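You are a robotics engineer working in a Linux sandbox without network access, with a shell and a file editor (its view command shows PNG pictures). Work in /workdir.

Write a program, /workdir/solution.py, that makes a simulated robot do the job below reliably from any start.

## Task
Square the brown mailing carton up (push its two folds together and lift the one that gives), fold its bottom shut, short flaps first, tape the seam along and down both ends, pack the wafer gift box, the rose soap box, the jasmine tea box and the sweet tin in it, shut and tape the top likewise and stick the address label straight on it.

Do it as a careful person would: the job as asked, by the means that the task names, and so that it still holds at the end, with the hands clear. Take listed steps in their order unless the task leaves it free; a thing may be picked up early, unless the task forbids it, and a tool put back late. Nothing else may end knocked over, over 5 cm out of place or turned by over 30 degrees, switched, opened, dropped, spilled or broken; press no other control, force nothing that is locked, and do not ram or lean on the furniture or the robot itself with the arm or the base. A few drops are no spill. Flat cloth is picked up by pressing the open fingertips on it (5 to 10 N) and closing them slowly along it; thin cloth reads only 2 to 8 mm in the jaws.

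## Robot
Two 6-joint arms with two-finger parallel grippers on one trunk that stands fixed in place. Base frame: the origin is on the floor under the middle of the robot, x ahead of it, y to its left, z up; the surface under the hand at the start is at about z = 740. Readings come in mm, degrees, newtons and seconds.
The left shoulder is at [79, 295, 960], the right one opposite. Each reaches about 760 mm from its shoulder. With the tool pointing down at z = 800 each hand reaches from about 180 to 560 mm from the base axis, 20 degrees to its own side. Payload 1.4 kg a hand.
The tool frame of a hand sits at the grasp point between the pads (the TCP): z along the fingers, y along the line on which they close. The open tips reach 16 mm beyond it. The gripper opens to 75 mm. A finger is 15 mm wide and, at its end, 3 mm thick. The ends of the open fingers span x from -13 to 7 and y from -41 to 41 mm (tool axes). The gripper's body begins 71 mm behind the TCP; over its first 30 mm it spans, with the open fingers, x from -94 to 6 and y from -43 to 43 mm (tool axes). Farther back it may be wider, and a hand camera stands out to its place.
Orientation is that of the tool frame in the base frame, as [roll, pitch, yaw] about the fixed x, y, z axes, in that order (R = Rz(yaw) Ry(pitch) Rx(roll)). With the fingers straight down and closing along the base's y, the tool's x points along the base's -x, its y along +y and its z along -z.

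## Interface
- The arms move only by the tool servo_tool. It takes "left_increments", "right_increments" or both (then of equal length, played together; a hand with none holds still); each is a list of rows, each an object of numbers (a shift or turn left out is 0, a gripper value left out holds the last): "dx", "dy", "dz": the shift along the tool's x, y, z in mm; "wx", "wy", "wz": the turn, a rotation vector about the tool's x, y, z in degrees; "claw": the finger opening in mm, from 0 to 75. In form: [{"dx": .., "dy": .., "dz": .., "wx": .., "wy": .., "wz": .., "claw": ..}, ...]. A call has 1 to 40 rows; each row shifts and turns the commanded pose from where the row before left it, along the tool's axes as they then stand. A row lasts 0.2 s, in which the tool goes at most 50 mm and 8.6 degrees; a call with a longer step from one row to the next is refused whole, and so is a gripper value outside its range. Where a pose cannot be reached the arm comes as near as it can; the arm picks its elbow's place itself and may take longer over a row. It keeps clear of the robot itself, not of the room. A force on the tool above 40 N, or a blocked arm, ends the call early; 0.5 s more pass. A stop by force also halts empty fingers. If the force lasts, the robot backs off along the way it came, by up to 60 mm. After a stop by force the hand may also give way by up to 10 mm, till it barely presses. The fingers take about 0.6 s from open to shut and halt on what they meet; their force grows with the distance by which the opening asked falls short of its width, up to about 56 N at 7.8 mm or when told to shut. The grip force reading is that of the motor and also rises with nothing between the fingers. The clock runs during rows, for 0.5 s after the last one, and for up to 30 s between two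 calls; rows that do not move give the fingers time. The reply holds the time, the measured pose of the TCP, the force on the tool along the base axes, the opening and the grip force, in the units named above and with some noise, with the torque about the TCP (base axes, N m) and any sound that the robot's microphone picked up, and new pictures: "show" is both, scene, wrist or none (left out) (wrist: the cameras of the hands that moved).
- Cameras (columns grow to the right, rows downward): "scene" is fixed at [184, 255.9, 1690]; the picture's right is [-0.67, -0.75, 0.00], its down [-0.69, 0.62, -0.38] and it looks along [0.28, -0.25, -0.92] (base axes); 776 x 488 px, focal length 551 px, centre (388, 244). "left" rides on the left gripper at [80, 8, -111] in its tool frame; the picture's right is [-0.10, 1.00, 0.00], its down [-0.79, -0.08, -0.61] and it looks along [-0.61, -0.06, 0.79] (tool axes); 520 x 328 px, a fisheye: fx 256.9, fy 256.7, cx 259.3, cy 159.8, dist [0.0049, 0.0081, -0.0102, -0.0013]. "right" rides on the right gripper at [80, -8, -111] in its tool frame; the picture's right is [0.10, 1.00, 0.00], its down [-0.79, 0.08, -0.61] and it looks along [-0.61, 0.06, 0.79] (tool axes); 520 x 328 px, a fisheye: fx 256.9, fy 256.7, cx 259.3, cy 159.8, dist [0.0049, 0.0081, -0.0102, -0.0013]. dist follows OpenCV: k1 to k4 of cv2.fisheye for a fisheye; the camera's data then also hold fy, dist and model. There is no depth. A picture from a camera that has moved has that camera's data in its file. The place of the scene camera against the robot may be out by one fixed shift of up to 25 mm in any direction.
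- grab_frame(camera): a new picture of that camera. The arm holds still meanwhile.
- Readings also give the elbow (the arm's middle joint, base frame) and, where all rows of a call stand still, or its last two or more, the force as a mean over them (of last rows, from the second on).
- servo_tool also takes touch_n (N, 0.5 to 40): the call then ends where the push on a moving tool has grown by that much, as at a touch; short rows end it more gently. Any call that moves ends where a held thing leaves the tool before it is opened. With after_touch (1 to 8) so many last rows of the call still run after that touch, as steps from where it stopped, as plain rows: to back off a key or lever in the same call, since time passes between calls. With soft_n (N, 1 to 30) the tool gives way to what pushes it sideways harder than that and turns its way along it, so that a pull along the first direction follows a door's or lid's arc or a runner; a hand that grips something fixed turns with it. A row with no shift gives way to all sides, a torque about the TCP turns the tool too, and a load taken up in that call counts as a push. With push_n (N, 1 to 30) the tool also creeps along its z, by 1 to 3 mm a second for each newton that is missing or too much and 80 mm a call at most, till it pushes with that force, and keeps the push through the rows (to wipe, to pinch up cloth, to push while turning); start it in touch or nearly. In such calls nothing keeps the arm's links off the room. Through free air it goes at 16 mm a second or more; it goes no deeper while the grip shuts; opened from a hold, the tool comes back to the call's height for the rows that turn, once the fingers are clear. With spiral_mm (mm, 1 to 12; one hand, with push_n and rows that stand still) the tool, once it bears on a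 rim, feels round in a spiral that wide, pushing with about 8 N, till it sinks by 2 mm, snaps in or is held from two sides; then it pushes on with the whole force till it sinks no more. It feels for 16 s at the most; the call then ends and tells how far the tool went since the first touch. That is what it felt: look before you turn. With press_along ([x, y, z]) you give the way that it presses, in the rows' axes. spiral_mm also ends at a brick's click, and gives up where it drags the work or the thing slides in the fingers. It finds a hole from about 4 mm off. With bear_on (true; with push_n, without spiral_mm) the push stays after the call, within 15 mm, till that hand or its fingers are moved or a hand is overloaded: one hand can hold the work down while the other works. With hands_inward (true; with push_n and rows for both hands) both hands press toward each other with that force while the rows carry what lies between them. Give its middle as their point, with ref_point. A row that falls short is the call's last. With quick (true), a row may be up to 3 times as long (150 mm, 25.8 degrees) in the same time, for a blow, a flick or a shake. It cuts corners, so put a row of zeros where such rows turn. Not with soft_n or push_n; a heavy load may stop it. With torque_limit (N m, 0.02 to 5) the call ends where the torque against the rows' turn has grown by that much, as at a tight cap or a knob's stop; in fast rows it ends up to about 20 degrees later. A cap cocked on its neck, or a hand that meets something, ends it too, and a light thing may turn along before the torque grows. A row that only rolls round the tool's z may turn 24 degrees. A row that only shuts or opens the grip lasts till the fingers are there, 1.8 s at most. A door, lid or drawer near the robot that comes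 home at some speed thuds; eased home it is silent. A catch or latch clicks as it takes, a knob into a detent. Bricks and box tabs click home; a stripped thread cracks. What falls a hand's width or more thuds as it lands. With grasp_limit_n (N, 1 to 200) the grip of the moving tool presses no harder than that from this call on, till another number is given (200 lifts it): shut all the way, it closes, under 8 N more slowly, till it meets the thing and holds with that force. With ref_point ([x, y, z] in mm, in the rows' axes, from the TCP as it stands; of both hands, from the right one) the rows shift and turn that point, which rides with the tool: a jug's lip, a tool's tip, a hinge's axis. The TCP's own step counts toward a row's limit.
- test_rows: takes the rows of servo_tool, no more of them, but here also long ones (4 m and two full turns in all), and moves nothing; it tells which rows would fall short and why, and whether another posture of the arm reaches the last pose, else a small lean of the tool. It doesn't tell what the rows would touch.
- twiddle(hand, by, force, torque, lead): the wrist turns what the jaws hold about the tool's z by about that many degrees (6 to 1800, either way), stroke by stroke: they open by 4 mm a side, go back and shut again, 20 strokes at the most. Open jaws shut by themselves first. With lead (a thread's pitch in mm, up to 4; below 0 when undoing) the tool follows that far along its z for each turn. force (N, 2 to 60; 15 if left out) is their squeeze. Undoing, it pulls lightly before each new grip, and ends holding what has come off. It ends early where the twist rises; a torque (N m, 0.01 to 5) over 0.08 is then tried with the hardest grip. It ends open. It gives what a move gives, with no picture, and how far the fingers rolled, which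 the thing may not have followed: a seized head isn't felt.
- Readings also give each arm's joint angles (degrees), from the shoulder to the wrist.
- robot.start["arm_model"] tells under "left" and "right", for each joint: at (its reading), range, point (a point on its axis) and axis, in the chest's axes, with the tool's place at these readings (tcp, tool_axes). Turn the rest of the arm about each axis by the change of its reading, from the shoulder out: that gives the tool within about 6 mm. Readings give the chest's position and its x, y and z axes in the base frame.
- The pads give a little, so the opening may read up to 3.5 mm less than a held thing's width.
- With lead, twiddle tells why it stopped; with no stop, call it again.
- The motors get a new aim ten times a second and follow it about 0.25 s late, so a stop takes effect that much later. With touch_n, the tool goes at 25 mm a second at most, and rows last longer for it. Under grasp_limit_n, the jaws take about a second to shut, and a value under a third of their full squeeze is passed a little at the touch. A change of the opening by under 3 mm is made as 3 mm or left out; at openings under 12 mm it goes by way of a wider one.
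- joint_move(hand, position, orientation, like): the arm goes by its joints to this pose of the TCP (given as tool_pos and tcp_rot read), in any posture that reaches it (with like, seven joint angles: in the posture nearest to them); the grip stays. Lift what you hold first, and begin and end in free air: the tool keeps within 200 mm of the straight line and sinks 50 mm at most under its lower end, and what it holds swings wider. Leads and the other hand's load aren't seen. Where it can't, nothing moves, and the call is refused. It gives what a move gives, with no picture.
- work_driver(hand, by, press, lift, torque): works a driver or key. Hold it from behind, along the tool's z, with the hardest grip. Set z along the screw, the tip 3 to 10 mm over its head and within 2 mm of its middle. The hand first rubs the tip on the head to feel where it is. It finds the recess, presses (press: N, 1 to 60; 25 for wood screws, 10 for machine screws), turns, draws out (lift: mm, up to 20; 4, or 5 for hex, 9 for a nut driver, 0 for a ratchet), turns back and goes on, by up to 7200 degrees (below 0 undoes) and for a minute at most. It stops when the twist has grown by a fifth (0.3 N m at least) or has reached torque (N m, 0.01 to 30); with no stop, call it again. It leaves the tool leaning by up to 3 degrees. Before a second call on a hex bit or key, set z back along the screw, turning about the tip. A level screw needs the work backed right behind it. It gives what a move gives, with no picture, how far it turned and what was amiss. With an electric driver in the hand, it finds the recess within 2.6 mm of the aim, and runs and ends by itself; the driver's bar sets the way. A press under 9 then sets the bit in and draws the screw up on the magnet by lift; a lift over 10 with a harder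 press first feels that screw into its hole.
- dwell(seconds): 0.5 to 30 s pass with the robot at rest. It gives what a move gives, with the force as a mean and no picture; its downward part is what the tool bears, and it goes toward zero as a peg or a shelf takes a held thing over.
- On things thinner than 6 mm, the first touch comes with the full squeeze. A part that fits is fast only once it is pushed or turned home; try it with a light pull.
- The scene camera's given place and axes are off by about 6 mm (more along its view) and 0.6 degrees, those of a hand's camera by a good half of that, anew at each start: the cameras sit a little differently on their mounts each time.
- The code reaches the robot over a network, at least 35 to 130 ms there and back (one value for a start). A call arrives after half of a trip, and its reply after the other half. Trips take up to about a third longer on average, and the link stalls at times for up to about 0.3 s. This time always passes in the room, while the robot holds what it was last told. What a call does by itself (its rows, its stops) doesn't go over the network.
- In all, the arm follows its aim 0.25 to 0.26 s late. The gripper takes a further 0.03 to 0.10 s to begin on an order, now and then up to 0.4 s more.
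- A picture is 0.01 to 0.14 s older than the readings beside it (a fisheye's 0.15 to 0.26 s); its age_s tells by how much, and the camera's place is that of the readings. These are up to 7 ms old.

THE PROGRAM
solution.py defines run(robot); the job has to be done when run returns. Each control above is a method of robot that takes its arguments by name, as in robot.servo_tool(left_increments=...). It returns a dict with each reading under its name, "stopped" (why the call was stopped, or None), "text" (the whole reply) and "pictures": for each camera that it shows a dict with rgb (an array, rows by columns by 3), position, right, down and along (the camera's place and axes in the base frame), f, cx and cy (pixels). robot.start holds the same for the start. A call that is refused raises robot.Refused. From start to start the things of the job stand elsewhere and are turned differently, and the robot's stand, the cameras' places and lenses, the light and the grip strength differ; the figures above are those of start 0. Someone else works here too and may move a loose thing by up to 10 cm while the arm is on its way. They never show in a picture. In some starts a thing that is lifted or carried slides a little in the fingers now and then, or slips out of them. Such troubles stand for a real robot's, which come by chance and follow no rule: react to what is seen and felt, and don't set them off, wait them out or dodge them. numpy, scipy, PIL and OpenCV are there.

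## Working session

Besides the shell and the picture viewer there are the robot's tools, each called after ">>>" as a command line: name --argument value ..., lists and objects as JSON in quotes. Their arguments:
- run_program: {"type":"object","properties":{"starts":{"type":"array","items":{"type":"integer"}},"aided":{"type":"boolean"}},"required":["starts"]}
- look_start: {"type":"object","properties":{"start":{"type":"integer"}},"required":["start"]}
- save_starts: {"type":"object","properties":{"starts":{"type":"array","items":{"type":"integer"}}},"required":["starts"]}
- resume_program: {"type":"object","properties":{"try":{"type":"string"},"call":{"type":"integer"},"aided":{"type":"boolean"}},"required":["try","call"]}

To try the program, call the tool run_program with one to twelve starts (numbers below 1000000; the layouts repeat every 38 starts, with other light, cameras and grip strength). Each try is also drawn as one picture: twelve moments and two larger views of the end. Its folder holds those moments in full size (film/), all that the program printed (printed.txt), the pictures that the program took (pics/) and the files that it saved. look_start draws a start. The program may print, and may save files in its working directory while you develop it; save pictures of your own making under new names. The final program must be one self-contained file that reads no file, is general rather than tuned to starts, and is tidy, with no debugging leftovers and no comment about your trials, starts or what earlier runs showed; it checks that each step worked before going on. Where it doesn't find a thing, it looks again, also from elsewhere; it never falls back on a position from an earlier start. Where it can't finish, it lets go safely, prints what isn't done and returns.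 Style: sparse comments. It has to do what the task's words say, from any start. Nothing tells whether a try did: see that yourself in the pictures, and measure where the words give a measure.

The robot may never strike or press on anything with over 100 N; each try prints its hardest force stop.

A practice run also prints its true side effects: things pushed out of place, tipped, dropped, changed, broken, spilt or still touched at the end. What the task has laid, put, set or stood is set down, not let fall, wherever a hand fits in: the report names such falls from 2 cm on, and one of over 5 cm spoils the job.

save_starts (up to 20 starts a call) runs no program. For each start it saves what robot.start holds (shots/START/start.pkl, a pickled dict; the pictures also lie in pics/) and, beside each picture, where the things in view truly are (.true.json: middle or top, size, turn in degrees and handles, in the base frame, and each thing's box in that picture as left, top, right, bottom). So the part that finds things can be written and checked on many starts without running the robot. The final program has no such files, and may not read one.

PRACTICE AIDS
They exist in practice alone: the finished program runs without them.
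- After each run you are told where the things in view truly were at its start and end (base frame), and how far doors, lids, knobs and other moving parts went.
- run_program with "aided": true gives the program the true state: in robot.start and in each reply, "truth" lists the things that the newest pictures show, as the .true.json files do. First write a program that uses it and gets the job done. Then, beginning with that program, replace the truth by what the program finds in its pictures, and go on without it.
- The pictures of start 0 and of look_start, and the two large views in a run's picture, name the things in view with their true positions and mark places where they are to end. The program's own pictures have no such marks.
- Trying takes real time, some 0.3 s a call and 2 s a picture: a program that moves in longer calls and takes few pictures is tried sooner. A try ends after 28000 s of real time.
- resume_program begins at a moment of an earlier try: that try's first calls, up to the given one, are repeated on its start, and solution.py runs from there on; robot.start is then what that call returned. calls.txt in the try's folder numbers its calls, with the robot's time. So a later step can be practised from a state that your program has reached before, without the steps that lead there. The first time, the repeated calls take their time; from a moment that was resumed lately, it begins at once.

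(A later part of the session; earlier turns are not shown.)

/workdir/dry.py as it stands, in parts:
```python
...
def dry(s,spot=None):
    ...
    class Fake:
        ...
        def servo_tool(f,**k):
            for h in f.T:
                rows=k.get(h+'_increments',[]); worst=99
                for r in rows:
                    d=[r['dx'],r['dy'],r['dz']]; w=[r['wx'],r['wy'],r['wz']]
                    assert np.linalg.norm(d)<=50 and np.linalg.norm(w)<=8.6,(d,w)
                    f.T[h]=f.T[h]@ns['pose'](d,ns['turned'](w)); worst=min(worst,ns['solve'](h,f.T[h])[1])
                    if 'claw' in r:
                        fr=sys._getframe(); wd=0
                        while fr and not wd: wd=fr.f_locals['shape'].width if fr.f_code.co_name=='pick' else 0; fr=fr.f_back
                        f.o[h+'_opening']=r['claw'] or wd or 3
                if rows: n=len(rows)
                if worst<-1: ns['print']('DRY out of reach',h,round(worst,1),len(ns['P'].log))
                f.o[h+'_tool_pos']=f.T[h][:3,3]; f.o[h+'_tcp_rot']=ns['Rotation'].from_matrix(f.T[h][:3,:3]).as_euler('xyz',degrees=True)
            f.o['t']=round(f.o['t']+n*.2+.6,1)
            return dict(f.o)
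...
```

```bash
cd /workdir && sed -i "s/if fr.f_code.co_name=='pick' else 0/if fr.f_code.co_name=='pick' and 'shape' in fr.f_locals else 0/" dry.py && cat src/base.py src/room.py src/arms.py
```

```text
"""Makes up a mailing carton, packs it, tapes it and labels it."""
from contextlib import suppress
from itertools import product

import cv2
import numpy as np
from scipy import ndimage
from scipy.optimize import least_squares
from scipy.sparse.csgraph import dijkstra
from scipy.spatial.transform import Rotation

LEFT, RIGHT = HANDS = ("left", "right")
OTHER = {LEFT: RIGHT, RIGHT: LEFT}
SIDE = {LEFT: 1.0, RIGHT: -1.0}
UP = np.array([0.0, 0.0, 1.0])
DOWN = np.diag([-1.0, 1.0, -1.0])
TABLE = 740.0


class Trouble(Exception):
    """A step did not work out."""


# ---------------------------------------------------------------- geometry

def vec(*a):
    return np.array(a, float)


def norm(v):
    return np.sqrt(np.einsum("...i,...i", v, v))


def unit(v):
    v = np.asarray(v, float)
    return v / np.maximum(norm(v), 1e-12)[..., None]


def cos(deg):
    return np.cos(np.radians(deg))


def sin(deg):
    return np.sin(np.radians(deg))


def atan(y, x):
    return np.degrees(np.arctan2(y, x))


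def wrap(a, period=360.0):
    return (a + period / 2) % period - period / 2


def spin(axis, deg):
    i, j = (axis + 1) % 3, (axis + 2) % 3
    R = np.zeros(np.shape(deg) + (3, 3))
    R[..., axis, axis] = 1
    R[..., i, i] = R[..., j, j] = cos(deg)
    R[..., j, i] = sin(deg)
    R[..., i, j] = -R[..., j, i]
    return R


def rx(deg):
    return spin(0, deg)


def ry(deg):
    return spin(1, deg)


def rz(deg):
    return spin(2, deg)


def turned(w):
    return Rotation.from_rotvec(np.radians(w)).as_matrix()


def rotvec(R):
    return np.degrees(Rotation.from_matrix(R).as_rotvec())


def pose(p=(0, 0, 0), R=np.eye(3)):
    T = np.zeros(np.broadcast_shapes(np.shape(p)[:-1], R.shape[:-2]) + (4, 4))
    T[..., :3, :3], T[..., :3, 3], T[..., 3, 3] = R, p, 1
    return T


def inv(T):
    return np.linalg.inv(T)


def apply(T, p):
    return np.asarray(p, float) @ T[..., :3, :3].swapaxes(-1, -2) + (T[..., None, :3, 3] if T.ndim > 2 else T[:3, 3])


def shifted(T, d):
    return pose(d) @ T


def raised(T, height):
    return shifted(T, UP * height)


def about(p, R):
    return pose(p, R) @ pose(-np.asarray(p, float))


def heading(T):
    return atan(T[1, 0], T[0, 0])


def placed(x, y, yaw):
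    return pose(np.stack(np.broadcast_arrays(x, y, TABLE), -1), rz(yaw))


def blend(A, B, s):
    s = np.asarray(s, float)[..., None]
    return pose(A[:3, 3] * (1 - s) + B[:3, 3] * s, A[:3, :3] @ turned(rotvec(A[:3, :3].T @ B[:3, :3]) * s))


def apart(A, B):
    return norm(A[:3, 3] - B[:3, 3]), norm(rotvec(A[:3, :3].T @ B[:3, :3]))


def axes(z, x):
    """Tool axes with the fingers along z and the camera's side as near to x as may be."""
    z = unit(z)
    x = unit(np.asarray(x, float) - z * np.dot(x, z))
    return np.column_stack([x, np.cross(z, x), z])


def down(yaw=0.0, lean=0.0, roll=0.0):
    """Fingers down, the camera behind them as seen along yaw; the tips lean ahead and roll to the left."""
    return rz(yaw) @ ry(-lean) @ rx(roll) @ DOWN


def tips(p, R):
    """The tool pose that has the middle between the fingertips at p."""
    return pose(p, R) @ pose((2, 0, -16))


# ---------------------------------------------------------------- arm model

UPPER, FORE, WRIST = 264.0, float(np.hypot(245, 60)), 74.0
FORE_BEND = atan(60, 245)
TOOL = vec(44, 0, 166.3)
Q_LOW = vec(-147, -87, 22, -87, 3, -116)
Q_HIGH = vec(147, 117, 174, 87, 177, 116)
STIFFNESS = vec(80, 80, 80, 10, 10, 10) * 1000 * np.pi / 180


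def chain(hand, q):
    """Tool pose, and the place and axis of each joint."""
    q1, q2, q3, q4, q5, q6 = np.moveaxis(np.asarray(q, float), -1, 0)
    R1 = rz(q1)
    base = vec(60, 300 * SIDE[hand], 960) + 0 * R1[..., 0]
    shoulder = base + 20 * R1[..., 0]
    elbow = shoulder + UPPER * (R1 @ ry(q2))[..., 2]
    wrist = elbow + FORE * (R1 @ ry(q2 + q3 - FORE_BEND))[..., 2]
    R4 = R1 @ ry(q2 + q3 + q4 - 180)
    cross = wrist - WRIST * R4[..., 2]
    R = R4 @ rx(90 - q5) @ rz(-q6) @ DOWN
    places = np.stack([base, shoulder, elbow, wrist, cross, cross], -2)
    turns = np.stack([R1[..., 2], R1[..., 1], R1[..., 1], R1[..., 1], -R4[..., 0], R[..., 2]], -2)
    return pose(cross + R @ TOOL, R), places, turns


def solve(hand, T):
    """Joint angles for poses, and by how many degrees they stay inside their ranges."""
    T = np.asarray(T)
    R = T[..., :3, :3]
    x, y, z = np.moveaxis(T[..., :3, 3] - R @ TOOL - vec(60, 300 * SIDE[hand], 960), -1, 0)
    q1 = atan(y, x)
    M = rz(-q1) @ R @ DOWN
    roll = np.degrees(np.arcsin(np.clip(-M[..., 1, 2], -1, 1)))
    pitch = wrap(atan(M[..., 0, 2], M[..., 2, 2]) + 60) - 60
    r, z = np.hypot(x, y) - 20 + WRIST * sin(pitch), z + WRIST * cos(pitch)
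    reach = np.hypot(r, z)
    bend = np.degrees(np.arccos(np.clip((reach ** 2 - UPPER ** 2 - FORE ** 2) / (2 * UPPER * FORE), -1, cos(10))))
    q2 = atan(r, z) - atan(FORE * sin(bend), UPPER + FORE * cos(bend))
    q3 = bend + FORE_BEND
    q = np.stack([q1, q2, q3, pitch + 180 - q2 - q3, 90 - roll, -atan(M[..., 1, 0], M[..., 1, 1])], -1)
    return q, np.minimum(np.minimum(q - Q_LOW, Q_HIGH - q).min(-1), (UPPER + FORE - 3 - reach) * 0.7)


def wind_up(hand, q, force, at):
    """How far the soft joints must be led for the tool to exert a force at one of its points."""
    T, places, turns = chain(hand, q)
    point = T[..., :3, 3] + T[..., :3, :3] @ np.asarray(at, float)
    return (turns * np.cross(point[..., None, :] - places, np.asarray(force, float))).sum(-1) / STIFFNESS


def pressing(hand, T, force, at=(-2, 0, 14)):
    q = solve(hand, T)[0]
    return chain(hand, q + wind_up(hand, q, force, at))[0]


def read_pose(reply, hand):
    R = Rotation.from_euler("xyz", reply[hand + "_tcp_rot"], degrees=True).as_matrix()
    return pose(reply[hand + "_tool_pos"], R)


# ---------------------------------------------------------------- clearance

HOLLOW = "carton's inside"


def block(T, low, high):
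    low, high = vec(*low), vec(*high)
    return T @ pose((low + high) / 2), np.abs(high - low) / 2


def block_gap(solid, points):
    T, half = solid
    d = np.abs(T[:3, :3].T @ np.reshape(points, (-1, 3)).T - (T[:3, 3] @ T[:3, :3])[:, None]) - half[:, None]
    return (norm(np.maximum(d, 0).T) + np.minimum(d.max(0), 0)).reshape(np.shape(points)[:-1])


def hand_balls(hand, opening):
    h, c = opening / 2, 8 * SIDE[hand]
    half = vec((-2, h + 2, 11, 5), (-5, h + 2, 0, 7), (-2, h + 4, -15, 8), (-22, h + 3, -15, 8), (-5, h + 7, -35, 11),
               (-42, h + 5, -36, 11), (-8, h + 9, -56, 15), (-75, h + 6, -58, 16), (-18, 22, -80, 23), (-72, 22, -80, 23),
               (-85, 47, -76, 12))
    middle = vec((-44, 0, -120, 32), (-44, 0, -175, 36), (20, c, -128, 9), (55, c, -128, 9), (88, c, -123, 19))
    return np.vstack([half, half * vec(1, -1, 1, 1), middle])


def arm_balls(hand, q, on_tool):
    """Middles and radii of balls that cover an arm and what rides on its tool."""
    T, places, turns = chain(hand, q)
    shoulder, elbow, wrist, cross = (places[..., i, :] for i in (1, 2, 3, 4))
    knee = elbow + 55 * np.cross(unit(wrist - elbow), turns[..., 2, :])
    ahead = -turns[..., 4, :]
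    links = [(cross + 65 * ahead, 36), (wrist + 45 * ahead, 38), (wrist, 42), (elbow, 55)]
    links += [(wrist + (knee - wrist) * s, 38) for s in (0.2, 0.4, 0.6, 0.8)]
    links += [(shoulder + (elbow - shoulder) * s, 52) for s in (0.25, 0.5, 0.75)]
    tool = np.einsum("...ij,nj->...ni", T[..., :3, :3], on_tool[:, :3]) + T[..., None, :3, 3]
    return (np.concatenate([tool, np.stack([p for p, _ in links], -2)], -2),
            np.concatenate([on_tool[:, 3], [r for _, r in links]]))


class Room:
    """What the arms must keep clear of."""

    def __init__(self):
        self.solids = {"table": [block(pose(), (100, -1200, 500), (1500, 1200, TABLE))],
                       "robot": [block(pose(), (-300, -395, 700), (172, 395, 864)),
                                 *(block(pose((60, y, 0)), (-50, -50, 800), (48, 50, 915)) for y in (-300, 300)),
                                 block(pose(), (-300, -170, 700), (0, 170, 1800))]}

    def gap(self, points, radii, skip=()):
        least = np.full(points.shape[:-2], 1e3)
        for name, solids in self.solids.items():
            if not name.startswith(tuple(skip)):
                for solid in solids:
                    least = np.minimum(least, (block_gap(solid, points) - radii).min(-1))
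        return least


def balls_gap(a, b):
    squares = norm(a[0])[..., :, None] ** 2 + norm(b[0])[..., None, :] ** 2 - 2 * a[0] @ b[0].swapaxes(-1, -2)
    return (np.sqrt(np.abs(squares)) - a[1][:, None] - b[1]).min((-1, -2))


def find_route(start, goal, gap, margin):
    """Joint waypoints from start to goal that keep the margin as well as the two ends allow."""
    scale = vec(7, 7, 6, 4.5, 3.5, 2.5)
    ends = np.array([start, goal])
    given = gap(ends) - 2

    def free(q):
        needed = (given + 0.12 * norm((q[:, None] - ends) * scale)).min(1)
        return gap(q) >= np.minimum(needed, margin)

    def linked(a, b):
        return free(np.linspace(a, b, int(norm((a - b) * scale) / 14) + 3)).all()

    if linked(start, goal):
        return [start, goal]
    rng = np.random.default_rng(0)
    for spread in (22, 35, 55):
        along = np.clip(rng.uniform(-0.3, 1.3, (500, 1)), 0, 1)
        q = start + (goal - start) * along + rng.normal(size=(500, 6)) * rng.uniform(0.15, 1, (500, 1)) * spread
        q = np.clip(q, Q_LOW + 4, Q_HIGH - 4)
        nodes = np.vstack([ends, q[free(q)][:200]])
        cost = norm((nodes[:, None] - nodes) * scale) + 15
        checked = set()
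        for _ in range(500):
            length, before = dijkstra(cost, indices=0, return_predecessors=True)
            if not np.isfinite(length[1]):
                break
            way = [1]
            while way[0]:
                way.insert(0, before[way[0]])
            for i, j in zip(way, way[1:]):
                if (i, j) not in checked and not linked(nodes[i], nodes[j]):
                    cost[i, j] = cost[j, i] = 0
                    break
                checked.add((i, j))
            else:
                return list(nodes[way])
    return None


# ---------------------------------------------------------------- moving

class Arms:
    """Turns poses into servo rows, and keeps track of what each hand was told and holds."""

    def __init__(self, robot, room):
        self.robot, self.room, self.reading = robot, room, robot.start
        self.flaws = dict.fromkeys(HANDS, (pose(), np.zeros(6)))
        self.aim = {h: self.at(h) for h in HANDS}
        self.sent = {h: read_pose(self.reading, h) for h in HANDS}
        self.load, self.shut = dict.fromkeys(HANDS), dict.fromkeys(HANDS, False)

    def zero_errors(self, hand, q):
        return self.flaws[hand][1] + wind_up(hand, q, -0.9 * UP, (-40, 0, -120))

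    def truly(self, hand, motors):
        return self.flaws[hand][0] @ chain(hand, motors + self.zero_errors(hand, motors))[0]

    def motors(self, hand, T):
        """The motor angles that truly give these poses, and the degrees that they have to spare."""
        q, spare = solve(hand, inv(self.flaws[hand][0]) @ T)
        q = q - self.zero_errors(hand, q)
        return q, np.minimum(spare, np.minimum(q - Q_LOW, Q_HIGH - q).min(-1))

    def at(self, hand, reading=None):
        return self.truly(hand, solve(hand, read_pose(reading or self.reading, hand))[0])

    def opening(self, hand):
        return self.reading[hand + "_opening"]

    def force(self, hand):
        return vec(*(self.reading.get(hand + "_mean force") or self.reading[hand + "_contact_force"]))

    def balls(self, hand, q=None, opening=None):
        on_tool = hand_balls(hand, self.opening(hand) if opening is None else opening)
        if self.load[hand]:
            on_tool = np.vstack([on_tool, self.load[hand]["balls"]])
        return arm_balls(hand, solve(hand, self.at(hand))[0] if q is None else q, on_tool)

    def ease(self, hand, poses, skip=(), opening=None, other=True):
        """How comfortably a hand takes a path, or each of many: spare degrees, or half the spare millimetres."""
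        poses = np.array(poses, ndmin=3)
        paths = poses.reshape(-1, *poses.shape[-3:])
        spare = self.motors(hand, paths)[1].min(-1)
        able = spare > -6
        if able.any():
            balls = self.balls(hand, solve(hand, paths[able])[0], opening)
            gap = self.room.gap(*balls, skip)
            if other:
                gap = np.minimum(gap, balls_gap(balls, self.balls(OTHER[hand])) - 10)
            spare[able] = np.minimum(spare[able], gap.min(-1) / 2)
        return spare.reshape(poses.shape[:-3])[()]

    def ease_both(self, paths, skip=(), opening=None):
        between = balls_gap(*(self.balls(h, solve(h, paths[h])[0], opening) for h in HANDS)).min()
        return min((between - 10) / 2, *(self.ease(h, paths[h], skip, opening, other=False) for h in HANDS))

    def command(self, hand, T):
        q = self.motors(hand, T)[0]
        if self.load[hand]:
            q = q + wind_up(hand, q, UP * self.load[hand]["weight"], self.load[hand]["middle"])
        return chain(hand, np.clip(q, Q_LOW, Q_HIGH))[0]

    def move(self, paths, speed=200, claw=None, rest=0, turn=40, **options):
        """Leads the hands together through their waypoints, at speed mm and turn degrees a second."""
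        paths = {h: np.reshape(p, (-1, 4, 4)) for h, p in paths.items()}
        track = {h: [self.sent[h]] for h in paths}
        for k in range(max(map(len, paths.values()))):
            goal = {h: self.command(h, p[min(k, len(p) - 1)]) for h, p in paths.items()}
            steps = [np.divide(apart(track[h][-1], goal[h]), (speed * 0.2, turn * 0.2)) for h in paths]
            n = max(1, int(np.ceil(np.max(steps))))
            for h in paths:
                track[h] += list(blend(track[h][-1], goal[h], np.arange(1, n + 1) / n))
        for h in paths:
            track[h] += track[h][-1:] * rest
            self.aim[h] = paths[h][-1]
        claw = claw if isinstance(claw, dict) else dict.fromkeys(paths, claw)
        for first in range(0, len(track[h]) - 1, 40):
            self.send({h: t[first:first + 41] for h, t in track.items()}, claw, options)

    def send(self, track, claw, options):
        rows = {}
        if not any(self.shut[h] for h in track):
            options = {"grasp_limit_n": 200, **options}
        for h, poses in track.items():
            steps = inv(np.array(poses[:-1])) @ np.array(poses[1:])
            values = np.hstack([steps[:, :3, 3], rotvec(steps[:, :3, :3])]).tolist()
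            grip = {} if claw.get(h) is None else {"claw": float(claw[h])}
            self.shut[h] = grip["claw"] == 0 if grip else self.shut[h]
            rows[h + "_increments"] = [dict(zip(("dx", "dy", "dz", "wx", "wy", "wz"), v), **grip) for v in values]
        self.reading = reply = self.robot.servo_tool(**rows, **options)
        self.sent.update({h: poses[-1] for h, poses in track.items()})
        cut_short = reply["stopped"] or "out of reach" in reply["text"] and "a pose was out of reach"
        if cut_short:
            for h in HANDS:
                self.sent[h], self.aim[h] = read_pose(reply, h), self.at(h)
        for h, load in self.load.items():
            if load and (self.opening(h) < load["width"] - 12 or "(%s hand): the held thing left" % h in reply["text"]):
                self.load[h] = None
                raise Trouble("the %s slipped out of the fingers" % load["name"])
        if cut_short:
            raise Trouble(cut_short)

    def go(self, hand, path, **options):
        self.move({hand: path}, **options)

    def grip(self, hand, opening, **options):
        self.go(hand, self.aim[hand], claw=opening, **options)
        return self.opening(hand)

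    def settle(self, hand, T, within=1.5):
        """Goes to a pose and works off what friction leaves of the way."""
        self.go(hand, T, speed=100, rest=1)
        for _ in range(2):
            miss = T[:3, 3] - self.at(hand)[:3, 3]
            if norm(miss) > within:
                self.go(hand, shifted(self.aim[hand], np.clip(miss, -8, 8)), rest=1)

    def travel(self, hand, T, claw=None, rest=0):
        """Goes to a pose by a way that keeps clear of everything."""
        start, goal = solve(hand, self.aim[hand])[0], solve(hand, T)[0]
        if self.motors(hand, T)[1] < -4:
            raise Trouble("the %s hand cannot reach its place" % hand)
        other = self.balls(OTHER[hand])
        opening = max(self.opening(hand), claw or 0)

        def gap(q):
            balls = self.balls(hand, q, opening)
            return np.minimum(self.room.gap(*balls, [HOLLOW]), balls_gap(balls, other) - 10)

        way = find_route(start, goal, gap, 22) or find_route(start, goal, gap, 7)
        if way is None:
            raise Trouble("there is no clear way for the %s hand" % hand)
        fine = chain(hand, np.vstack([np.linspace(a, b, int(np.abs(a - b).max() * 2) + 2)
                                      for a, b in zip(way, way[1:])]))[0]
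        steps = inv(fine[:-1]) @ fine[1:]
        pace = (36, 7) if self.load[hand] else (44, 7.6)
        rows = np.cumsum(np.maximum(norm(steps[:, :3, 3]) / pace[0], norm(rotvec(steps[:, :3, :3])) / pace[1]))
        marks = np.searchsorted(rows, np.linspace(0, rows[-1], int(rows[-1]) + 2)[1:-1])
        self.go(hand, [*fine[marks + 1], T], speed=248, turn=42.5, claw=claw, rest=rest)
        read = read_pose(self.reading, hand)
        if not self.load[hand] and np.any(np.greater(apart(read, self.sent[hand]), (12, 5))):
            self.sent[hand] = read
            self.go(hand, T, rest=rest)

    def jump(self, hand, T):
        """Goes by the joints, which also makes the commanded pose certain again."""
        C = self.command(hand, T)
        with suppress(self.robot.Refused):
            angles = Rotation.from_matrix(C[:3, :3]).as_euler("xyz", degrees=True)
            self.reading = self.robot.joint_move(hand=hand, position=C[:3, 3].tolist(), orientation=angles.tolist())
            self.sent[hand], self.aim[hand] = C, T
            if self.reading["stopped"]:
                self.sent[hand], self.aim[hand] = read_pose(self.reading, hand), self.at(hand)


def worry(ease, enough=6):
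    """A cost that grows as the ease falls short."""
    return np.where(ease > -4, (np.maximum(enough - ease, 0) / 5) ** 2, np.inf)


def choose(options, rate, what, enough=6):
    """The first option that rates well enough, or else the best one that will just do."""
    rated = []
    for option in options:
        rated.append((rate(option), option))
        if rated[-1][0] >= enough:
            break
    score, option = max(rated, key=lambda pair: pair[0], default=(-99, None))
    if score < -4:
        raise Trouble("no room or reach to " + what)
    return option
```

```bash
cd /workdir && cat src/shapes.py src/eyes.py
```

```text
# ---------------------------------------------------------------- the things
# A carton's frame lies on the table under its middle: x away from the robot, y to the left along the seam.

HALF_W, HALF_L, WALL, FLAP, BOARD = 75.0, 105.0, 101.0, 76.5, 3.8
OUT_W, OUT_L = HALF_W + BOARD, HALF_L + BOARD
HALF_TUBE = WALL / 2 + FLAP
RIM = {"bottom": FLAP + WALL, "top": BOARD / 2 + WALL}
ROLLER, ROLL, HANDLE = vec(141, -51, 30), vec(36.5, 7.3, 30), vec(-52, -21, 30)
GOODS = {"wafer gift box": (110, 50, 34, "yellow"), "rose soap box": (80, 52, 30, "pink"),
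         "jasmine tea box": (75, 50, 38, "teal"), "sweet tin": (52, 52, 35, "shiny red")}
TOP_ONLY = dict(rings=(1,), uprights=False)
BEAM = slab((-70, -420, 810), (180, 400, 865), "grey")


class Shape:
    """A thing's parts, and how its angles arrange them in its frame."""

    def __init__(self, parts, arrange=None, angles=(), leeway=(), yaws=(-90, 90), doubt=400, probes=None):
        self.parts, self.angles, self.leeway, self.yaws, self.doubt = parts, vec(*angles), leeway, yaws, doubt
        self.arrange = arrange or (lambda angles: pose(np.zeros((len(parts), 3))))
        corners = [apply(T, part.corners) for part, T in zip(parts, self.arrange(self.angles))]
        self.corners = np.vstack(corners)
        self.outline = cv2.convexHull(np.float32(self.corners[:, :2]))[:, 0]
        rng = np.random.default_rng(0)
        count = 40 // len(parts) + 1
        inner = [(part.colour, 0.9 * rng.dirichlet(np.full(len(c), 1.5 / len(c)), count) @ c + 0.1 * c.mean(0))
                 for part, c in zip(parts, corners)]
        ways = rz(np.arange(0, 360, 22.5))[:, :, 0]
        reach = [next(r for r in range(0, 400, 4) if cv2.pointPolygonTest(
            self.outline, tuple(map(float, self.outline.mean(0) + r * way[:2])), True) < -12) for way in ways]
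        self.probes = probes or inner + [("table", vec(*self.outline.mean(0), 0) + ways * np.c_[reach])]

    def blocks(self, T):
        return [block(T @ P, part.corners.min(0), part.corners.max(0))
                for part, P in zip(self.parts, self.arrange(self.angles))]


def carton_panels(shear, upper, lower):
    """Poses of the walls (far, left, near, right) and their flaps, about the middle of the upright tube."""
    poses = []
    for i in range(4):
        middle = vec(0, HALF_L, 0) if i % 2 else HALF_W * vec(cos(shear), sin(shear), 0)
        wall = pose(middle * (1 if i < 2 else -1), rz(90 * i + shear * (i % 2))) @ pose((BOARD / 2, 0, 0))
        hinge = UP * (WALL / 2 - BOARD * (i % 2))
        poses += [wall, wall @ pose(hinge, ry(-upper[i])), wall @ pose(-hinge, rx(180) @ ry(-lower))]
    return np.array(poses)


def carton_shape(end, flaps=(0, 0, 0, 0), leeway=(0.01,) * 5, shear=0):
    """The carton with its bottom or its top end up, or lying with its open end toward the robot."""
    parts = []
    for half, short in [(HALF_L, 0), (HALF_W, BOARD)] * 2:
        parts += [slab((-BOARD / 2, -half, short - WALL / 2), (BOARD / 2, half, WALL / 2 - short), "card")]
        parts += [slab((-BOARD / 2, 2 - half, 0), (BOARD / 2, half - 2, FLAP - short / 3), "card")] * 2

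    def arrange(a):
        if end in RIM:
            return raised(carton_panels(a[0], a[1:], 90 * (end == "top")), RIM[end] - WALL / 2)
        body = pose((0, HALF_W * sin(a[0]), BOARD + HALF_W * cos(a[0])), ry(-90))
        return body @ carton_panels(a[0], a[1:], 90 * (end == "tipped"))

    shape = Shape(parts, arrange, (shear, *flaps), leeway)
    shape.end = end
    return shape


class Loose(Shape):
    """A thing that can be picked up, lying turned by R. Let go when turned by onward, it falls toward its proper face."""

    def __init__(self, parts, R, onward, balls, weight, squeeze, **search):
        def resting(R):
            return pose(-UP * min((part.corners @ R[2]).min() for part in parts), R)

        self.lie, self.weight, self.squeeze = resting(R), weight, squeeze
        super().__init__(parts, lambda angles: np.array([self.lie] * len(parts)), **search)
        self.tipped = None if onward is None else resting(onward) @ inv(self.lie)
        self.balls = np.c_[apply(self.lie, balls[:, :3]), balls[:, 3]]
        self.width, self.holds, self.turns = None, [], (0, 180)

    def load(self, grip):
        return dict(grip=grip, width=self.width, weight=self.weight, middle=apply(inv(grip), self.balls[:, :3].mean(0)),
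                    balls=np.c_[apply(inv(grip), self.balls[:, :3]), self.balls[:, 3]])


def good_lies(x, y, z, colour):
    part = drum((0, 0), x / 2, -z / 2, z / 2, colour) if x == y else slab((-x / 2, -y / 2, -z / 2), (x / 2, y / 2, z / 2), colour)
    balls = vec(*product((17 - x / 2, 0, x / 2 - 17), (-10, 10), [0], [22]))
    for R, onward in [(rx(0), None), (rx(90), rx(42)), (rx(90) @ rz(90), rx(52) @ rz(90))][:3 - (x == y)]:
        is_round = x == y and onward is None
        shape = Loose([part], R, onward, balls, 1, 11 if colour == "teal" else 22, yaws=(0, 1) if is_round else (-90, 90))
        length, shape.width, height = np.abs(R) @ (x, y, z)
        shape.holds = [(0, 0, height - 15), (22 - length / 2, 0, height - 15)][:1 + (length > 60)]
        shape.turns = range(0, 360, 30 if is_round else 180)
        yield shape


def gun_lies():
    parts = [drum(ROLL, 36, 56, 58, "red", **TOP_ONLY), drum(ROLL, 54, 6.5, 54.5, "tape"),
             slab((-152, -32, 16), (-23, -10, 44), "red"), drum(ROLLER, 11.5, 0, 57, "dark")]
    balls = vec((141, -51, 44, 14), (141, -51, 16, 14), (115, -35, 15, 16), (*ROLL, 30), (-138, -21, 30, 18),
                (-105, -21, 30, 18), (-70, -21, 30, 18), *[(*(ROLL + rz(a) @ (28, 0, 0)), 28) for a in range(0, 360, 60)])
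    on_back, on_front = ry(-21.8) @ rx(-90), ry(-6) @ rx(90)
    for R, onward in ((rx(0), None), (on_back, rx(45) @ on_back), (on_front, rx(-45) @ on_front), (rx(180), rx(-14) @ on_back)):
        shape = Loose(parts[int(abs(R[2, 2]) < 0.5):], R, onward, balls, 4.5, 200, yaws=(-180, 180), doubt=900)
        shape.width, shape.holds = np.abs(R[1]) @ (0, 22, 28), [apply(shape.lie, HANDLE) + (4, 0, -13)]
        yield shape


def leaflet_shape():
    sheet, across = pose((-96, 0, 2), ry(28)), range(-200, 201, 25)
    margin = [(0, y, 14) for y in across] + list(product([0], (-203, 203), range(40, 290, 40)))
    table = [(-110, y, 0) for y in across] + list(product((-90, -70, -50), (-228, 228), [0]))
    drawings = list(product([0], (-148, -135, -122, -13, 0, 13, 122, 135, 148), (45, 130, 215)))
    return Shape([slab((0, -210, 0), (1, 210, 297), "paper")], lambda a: sheet[None], doubt=20000,
                 probes=[("paper", apply(sheet, margin)), ("table", vec(*table)), ("card", apply(sheet, drawings))])


LIES = {"gun": list(gun_lies()), **{name: list(good_lies(*size)) for name, size in GOODS.items()}}
SHAPES = {
    "flat carton": Shape([slab((-127, -255, 9), (127, -45, 12.9), "card", **TOP_ONLY),
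                          slab((-122, -150, 0), (122, 0, BOARD), "card", **TOP_ONLY),
                          slab((-127, -105, 0), (127, 105, 4.5), "card", **TOP_ONLY)],
                         lambda a: np.array([pose(), pose((0, 105, 3.5), rx(-2)), pose()]), yaws=(-75, 75)),
    "feeder": Shape([slab((-83.5, -38.5, 75), (31.5, 38.5, 76), "white", **TOP_ONLY),
                     slab((-51, -59, 0), (58, 59, 74.3), "grey")], doubt=3000),
    "leaflet": leaflet_shape(),
    **{name: lies[0] for name, lies in LIES.items()}}


def finger_shape():
    """Straight stretches of the open fingers' outline as the hand's own camera sees it."""
    plates = [Prism(outline, -0.1, 0, "black", uprights=False, only=(0,)) for outline in (
        [(-35.5, 0), (-54.6, -30), (0, -30)], [(64.9, -42), (52.3, -12), (38, -42)], [(48.6, -2), (45.8, 14), (38, -2)])]
    poses = np.array([pose((0, 41.5, 0), rx(90))] + [pose((0, 0, 0), rz(90) @ rx(90))] * 2)
    return plates * 2, np.vstack([poses, np.diag([1, -1, 1, 1]) @ poses])


# ---------------------------------------------------------------- seeing

class Eyes:
    """Finds the things in the pictures, and learns from them how the cameras and the arms are truly set."""

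    def __init__(self, robot, arms):
        self.robot, self.arms = robot, arms
        self.gain = dict.fromkeys(("scene", *HANDS), np.ones(3))
        self.askew = dict.fromkeys(("scene", *HANDS), pose())
        self.places, self.shapes, self.doubts = {}, dict(SHAPES), {}
        self.table = vec((-100, -900), (1100, -900), (1100, 900), (-100, 900))

    def view(self, camera, reading=None):
        reading = reading or self.arms.reading
        if camera not in reading["pictures"]:
            reading["pictures"][camera] = self.robot.grab_frame(camera=camera)["pictures"][camera]
        view = View(reading["pictures"][camera], self.gain[camera])
        view.camera = camera
        if camera in HANDS:
            view.motors = solve(camera, read_pose(reading, camera))[0]
            view.given = inv(read_pose(reading, camera)) @ view.given
        view.T = self.camera_pose(view)
        view.hide_part(BEAM)
        for hand in HANDS:
            T, half = self.arms.at(hand, reading), reading[hand + "_opening"] / 2
            if hand != camera:
                view.hide_balls(*arm_balls(hand, solve(hand, T)[0], hand_balls(hand, 2 * half)))
                continue
            finger = [*product((-16, 5), (half, half + 8), (17,)), *product((-90, 0), (half, half + 30), (-45, -72))]
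            for corners in (finger, finger * vec(1, -1, 1), list(product((-94, 0), (-47, 0, 47), (-63, -150)))):
                view.hide(apply(T, corners))
        return view

    def camera_pose(self, view):
        holder = self.arms.truly(view.camera, view.motors) if view.camera in HANDS else pose()
        return holder @ view.given @ self.askew[view.camera]

    def others(self, name):
        return [(part, T @ P) for other, T in self.places.items() if other != name for shape in [self.shapes[other]]
                for part, P in zip(shape.parts, shape.arrange(shape.angles))]

    def refine(self, name, shape, views, guess):
        def frame(x):
            return guess @ pose((x[0], x[1], 0), rz(x[2]))

        x, count, share = fit(views, shape.parts, lambda x: frame(x) @ shape.arrange(x[3:]), (0, 0, 0, *shape.angles),
                              (30, 30, np.ptp(shape.yaws) / 8, *shape.leeway), others=self.others(name))
        colour = self.colour_score(shape, views, frame(x)[None])[0]
        return dict(T=frame(x), shape=shape, angles=x[3:], count=count, colour=colour, share=share * np.clip(min(count / 24, colour / 15), 0, 1))

    def colour_score(self, shape, views, poses, thinning=1):
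        return sum(view.evidence(colour, apply(poses, points[::thinning])).sum(1) for view in views for colour, points in shape.probes)

    def candidates(self, name, shape, views, near, spread):
        """The poses at which the thing's colours fit the pictures best."""
        step = max(7, np.ptp(shape.outline, axis=0).min() / 12)
        colour, points = shape.probes[0]
        middle = points.mean(0) * (1, 1, 0)
        grid = np.mgrid[-spread:spread:step, -spread:spread:step, 0:1].reshape(3, -1).T + apply(near, middle)
        grid = grid[self.on_table(grid[:, None]) > -60]
        ring = rz(vec(0, 90, 180, 270)) @ vec(1.6 * step, 0, points[:, 2].mean())
        score = sum(view.evidence(colour, grid[:, None] + ring).sum(1) for view in views)
        yaws = np.arange(*shape.yaws, min(12, 3000 / np.ptp(shape.outline, axis=0).max())) + heading(near) * (name == "carton")
        poses = (pose(grid[np.argsort(-score)[:shape.doubt], None], rz(yaws)) @ pose(-middle)).reshape(-1, 4, 4)
        for thinning, keep in ((5, 1500), (1, 400)):
            poses = poses[np.argsort(-self.colour_score(shape, views, poses, thinning))[:keep]]
        picked = []
        for T in poses:
            if len(picked) < 6 and all(np.any(np.greater(apart(T, P), (3 * step, 30))) for P in picked):
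                picked.append(T)
        return picked

    def locate(self, name, views, guess=None):
        """Tries the guess first, then its surroundings; with no guess, the whole table. Of shapes in doubt, the best wins."""
        shapes = self.doubts.get(name) or [self.shapes[name]]
        tries = [] if guess is None else [self.refine(name, shape, views, guess) for shape in shapes]
        if not any(t["share"] > 0.7 for t in tries):
            for shape in shapes:
                for T in self.candidates(name, shape, views, *((placed(550, 0, 0), 720) if guess is None else (guess, 140))):
                    tries.append(self.refine(name, shape, views, T))
                    if tries[-1]["share"] > 0.7:
                        break
        found = max(tries, key=lambda t: t["share"] ** 2 * t["count"])
        print('  ',name,[(t['count'],round(float(t['share']),2),int(t['colour']),shapes.index(t['shape'])) for t in sorted(tries,key=lambda t:-t["share"]**2*t["count"])[:3]],np.int_(found['T'][:2,3]),int(heading(found['T'])),np.int_(found['angles']))
        if found["share"] < 0.42:
            return None
        self.places[name], self.shapes[name], self.doubts[name] = found["T"], found["shape"], None
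        self.shapes[name].angles = found["angles"]
        return found

    def learn_mounts(self, readings):
        parts, poses = finger_shape()
        for hand in HANDS:
            views = [View(r["pictures"][hand]) for r in readings]
            given = inv(read_pose(readings[0], hand)) @ views[0].T
            for view in views:
                view.T = given
            x = fit(views, parts, lambda x: poses, (0, 0, 0), (4, 4, 4), cameras=lambda x: [given @ pose(x)] * len(views))[0]
            self.askew[hand] = pose(x)

    def learn_colours(self, views):
        """Balances each camera so that the flat carton has the same brown in all of them."""
        points = apply(self.places["flat carton"], list(product(range(-100, 101, 20), range(-230, 81, 20), [10])))
        for camera in self.gain:
            seen = np.vstack([sample(v.rgb, v.project(points))[v.evidence("card", points) > 0.3]
                              for v in views if v.camera == camera])
            if len(seen) > 10:
                gain = self.gain[camera] * vec(0.72, 0.564, 0.396) / np.median(seen, 0)
                self.gain[camera] = np.clip(gain / gain.mean(), 0.85, 1.15) * np.clip(gain.mean(), 0.8, 1.8)

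    def learn_flaws(self, views, reaches):
        """Fits the joints' zero errors, the cameras' errors and the things' places to all the views at once.
        The tool is known to be read well where it stood at the start."""
        names, askew, places = list(self.places), dict(self.askew), dict(self.places)
        flaws = self.arms.flaws
        home = {h: solve(h, read_pose(self.robot.start, h))[0] for h in HANDS}

        def cameras(x):
            self.askew["scene"] = pose(x[:3], turned(x[3:6]))
            for hand, v in zip(HANDS, x[6:36].reshape(2, 15)):
                self.askew[hand] = pose(askew[hand][:3, 3], turned(v[:3]))
                flaws[hand] = pose((0, 0, 0), turned(v[3:6])), v[9:]
                miss = (self.arms.truly(hand, home[hand]) - chain(hand, home[hand])[0])[:3, 3]
                flaws[hand] = shifted(flaws[hand][0], v[6:9] - miss), v[9:]
            return [self.camera_pose(view) for view in views]

        def place(x):
            for name, v in zip(names, x[36:].reshape(-1, 3)):
                self.places[name] = places[name] @ pose((v[0], v[1], 0), rz(v[2]))
            return np.vstack([self.places[n] @ self.shapes[n].arrange(self.shapes[n].angles) for n in names])

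        usual = [0, 0, 0, 0, -0.7, 0, 2, 0, 1, 0, 0.5, 0, 0, 0, 0]
        leeway = [0.5, 0.5, 0.5, 0.5, 1, 0.1, 5, 5, 5, 0.5, 1.3, 1.3, 6, 1.3, 7]
        x, _, share = fit(views, [p for n in names for p in self.shapes[n].parts], place,
                          [0] * 6 + usual * 2 + [0, 0, 0] * len(names),
                          [20] * 3 + [1] * 3 + leeway * 2 + [60, 60, 10] * len(names), reaches, cameras)
        cameras(x)
        place(x)
        return share

    def learn_table(self, views):
        grid = np.moveaxis(np.mgrid[0:1100:5, -800:800:5, TABLE:TABLE + 1][..., 0], 0, -1)
        votes = sum(view.evidence("table", grid) for view in views)
        patches, _ = ndimage.label(ndimage.binary_opening(votes > 0.5, iterations=3))
        sizes = np.bincount(patches.ravel())
        green = grid[(patches > 0) & (sizes[patches] > 0.1 * sizes[1:].max())]
        covered = apply(self.places["flat carton"], list(product((-110, 110), (-240, 90), [0])))
        self.table = cv2.convexHull(np.float32(np.vstack([green, covered])[:, :2]))[:, 0]

    def on_table(self, points):
        """How far within the table's edge the outermost of the points lies."""
        inward = unit(np.roll(self.table, -1, 0) - self.table)[:, ::-1] * (-1, 1)
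        return (points[..., :2] @ inward.T - (self.table * inward).sum(1)).min((-1, -2))
```

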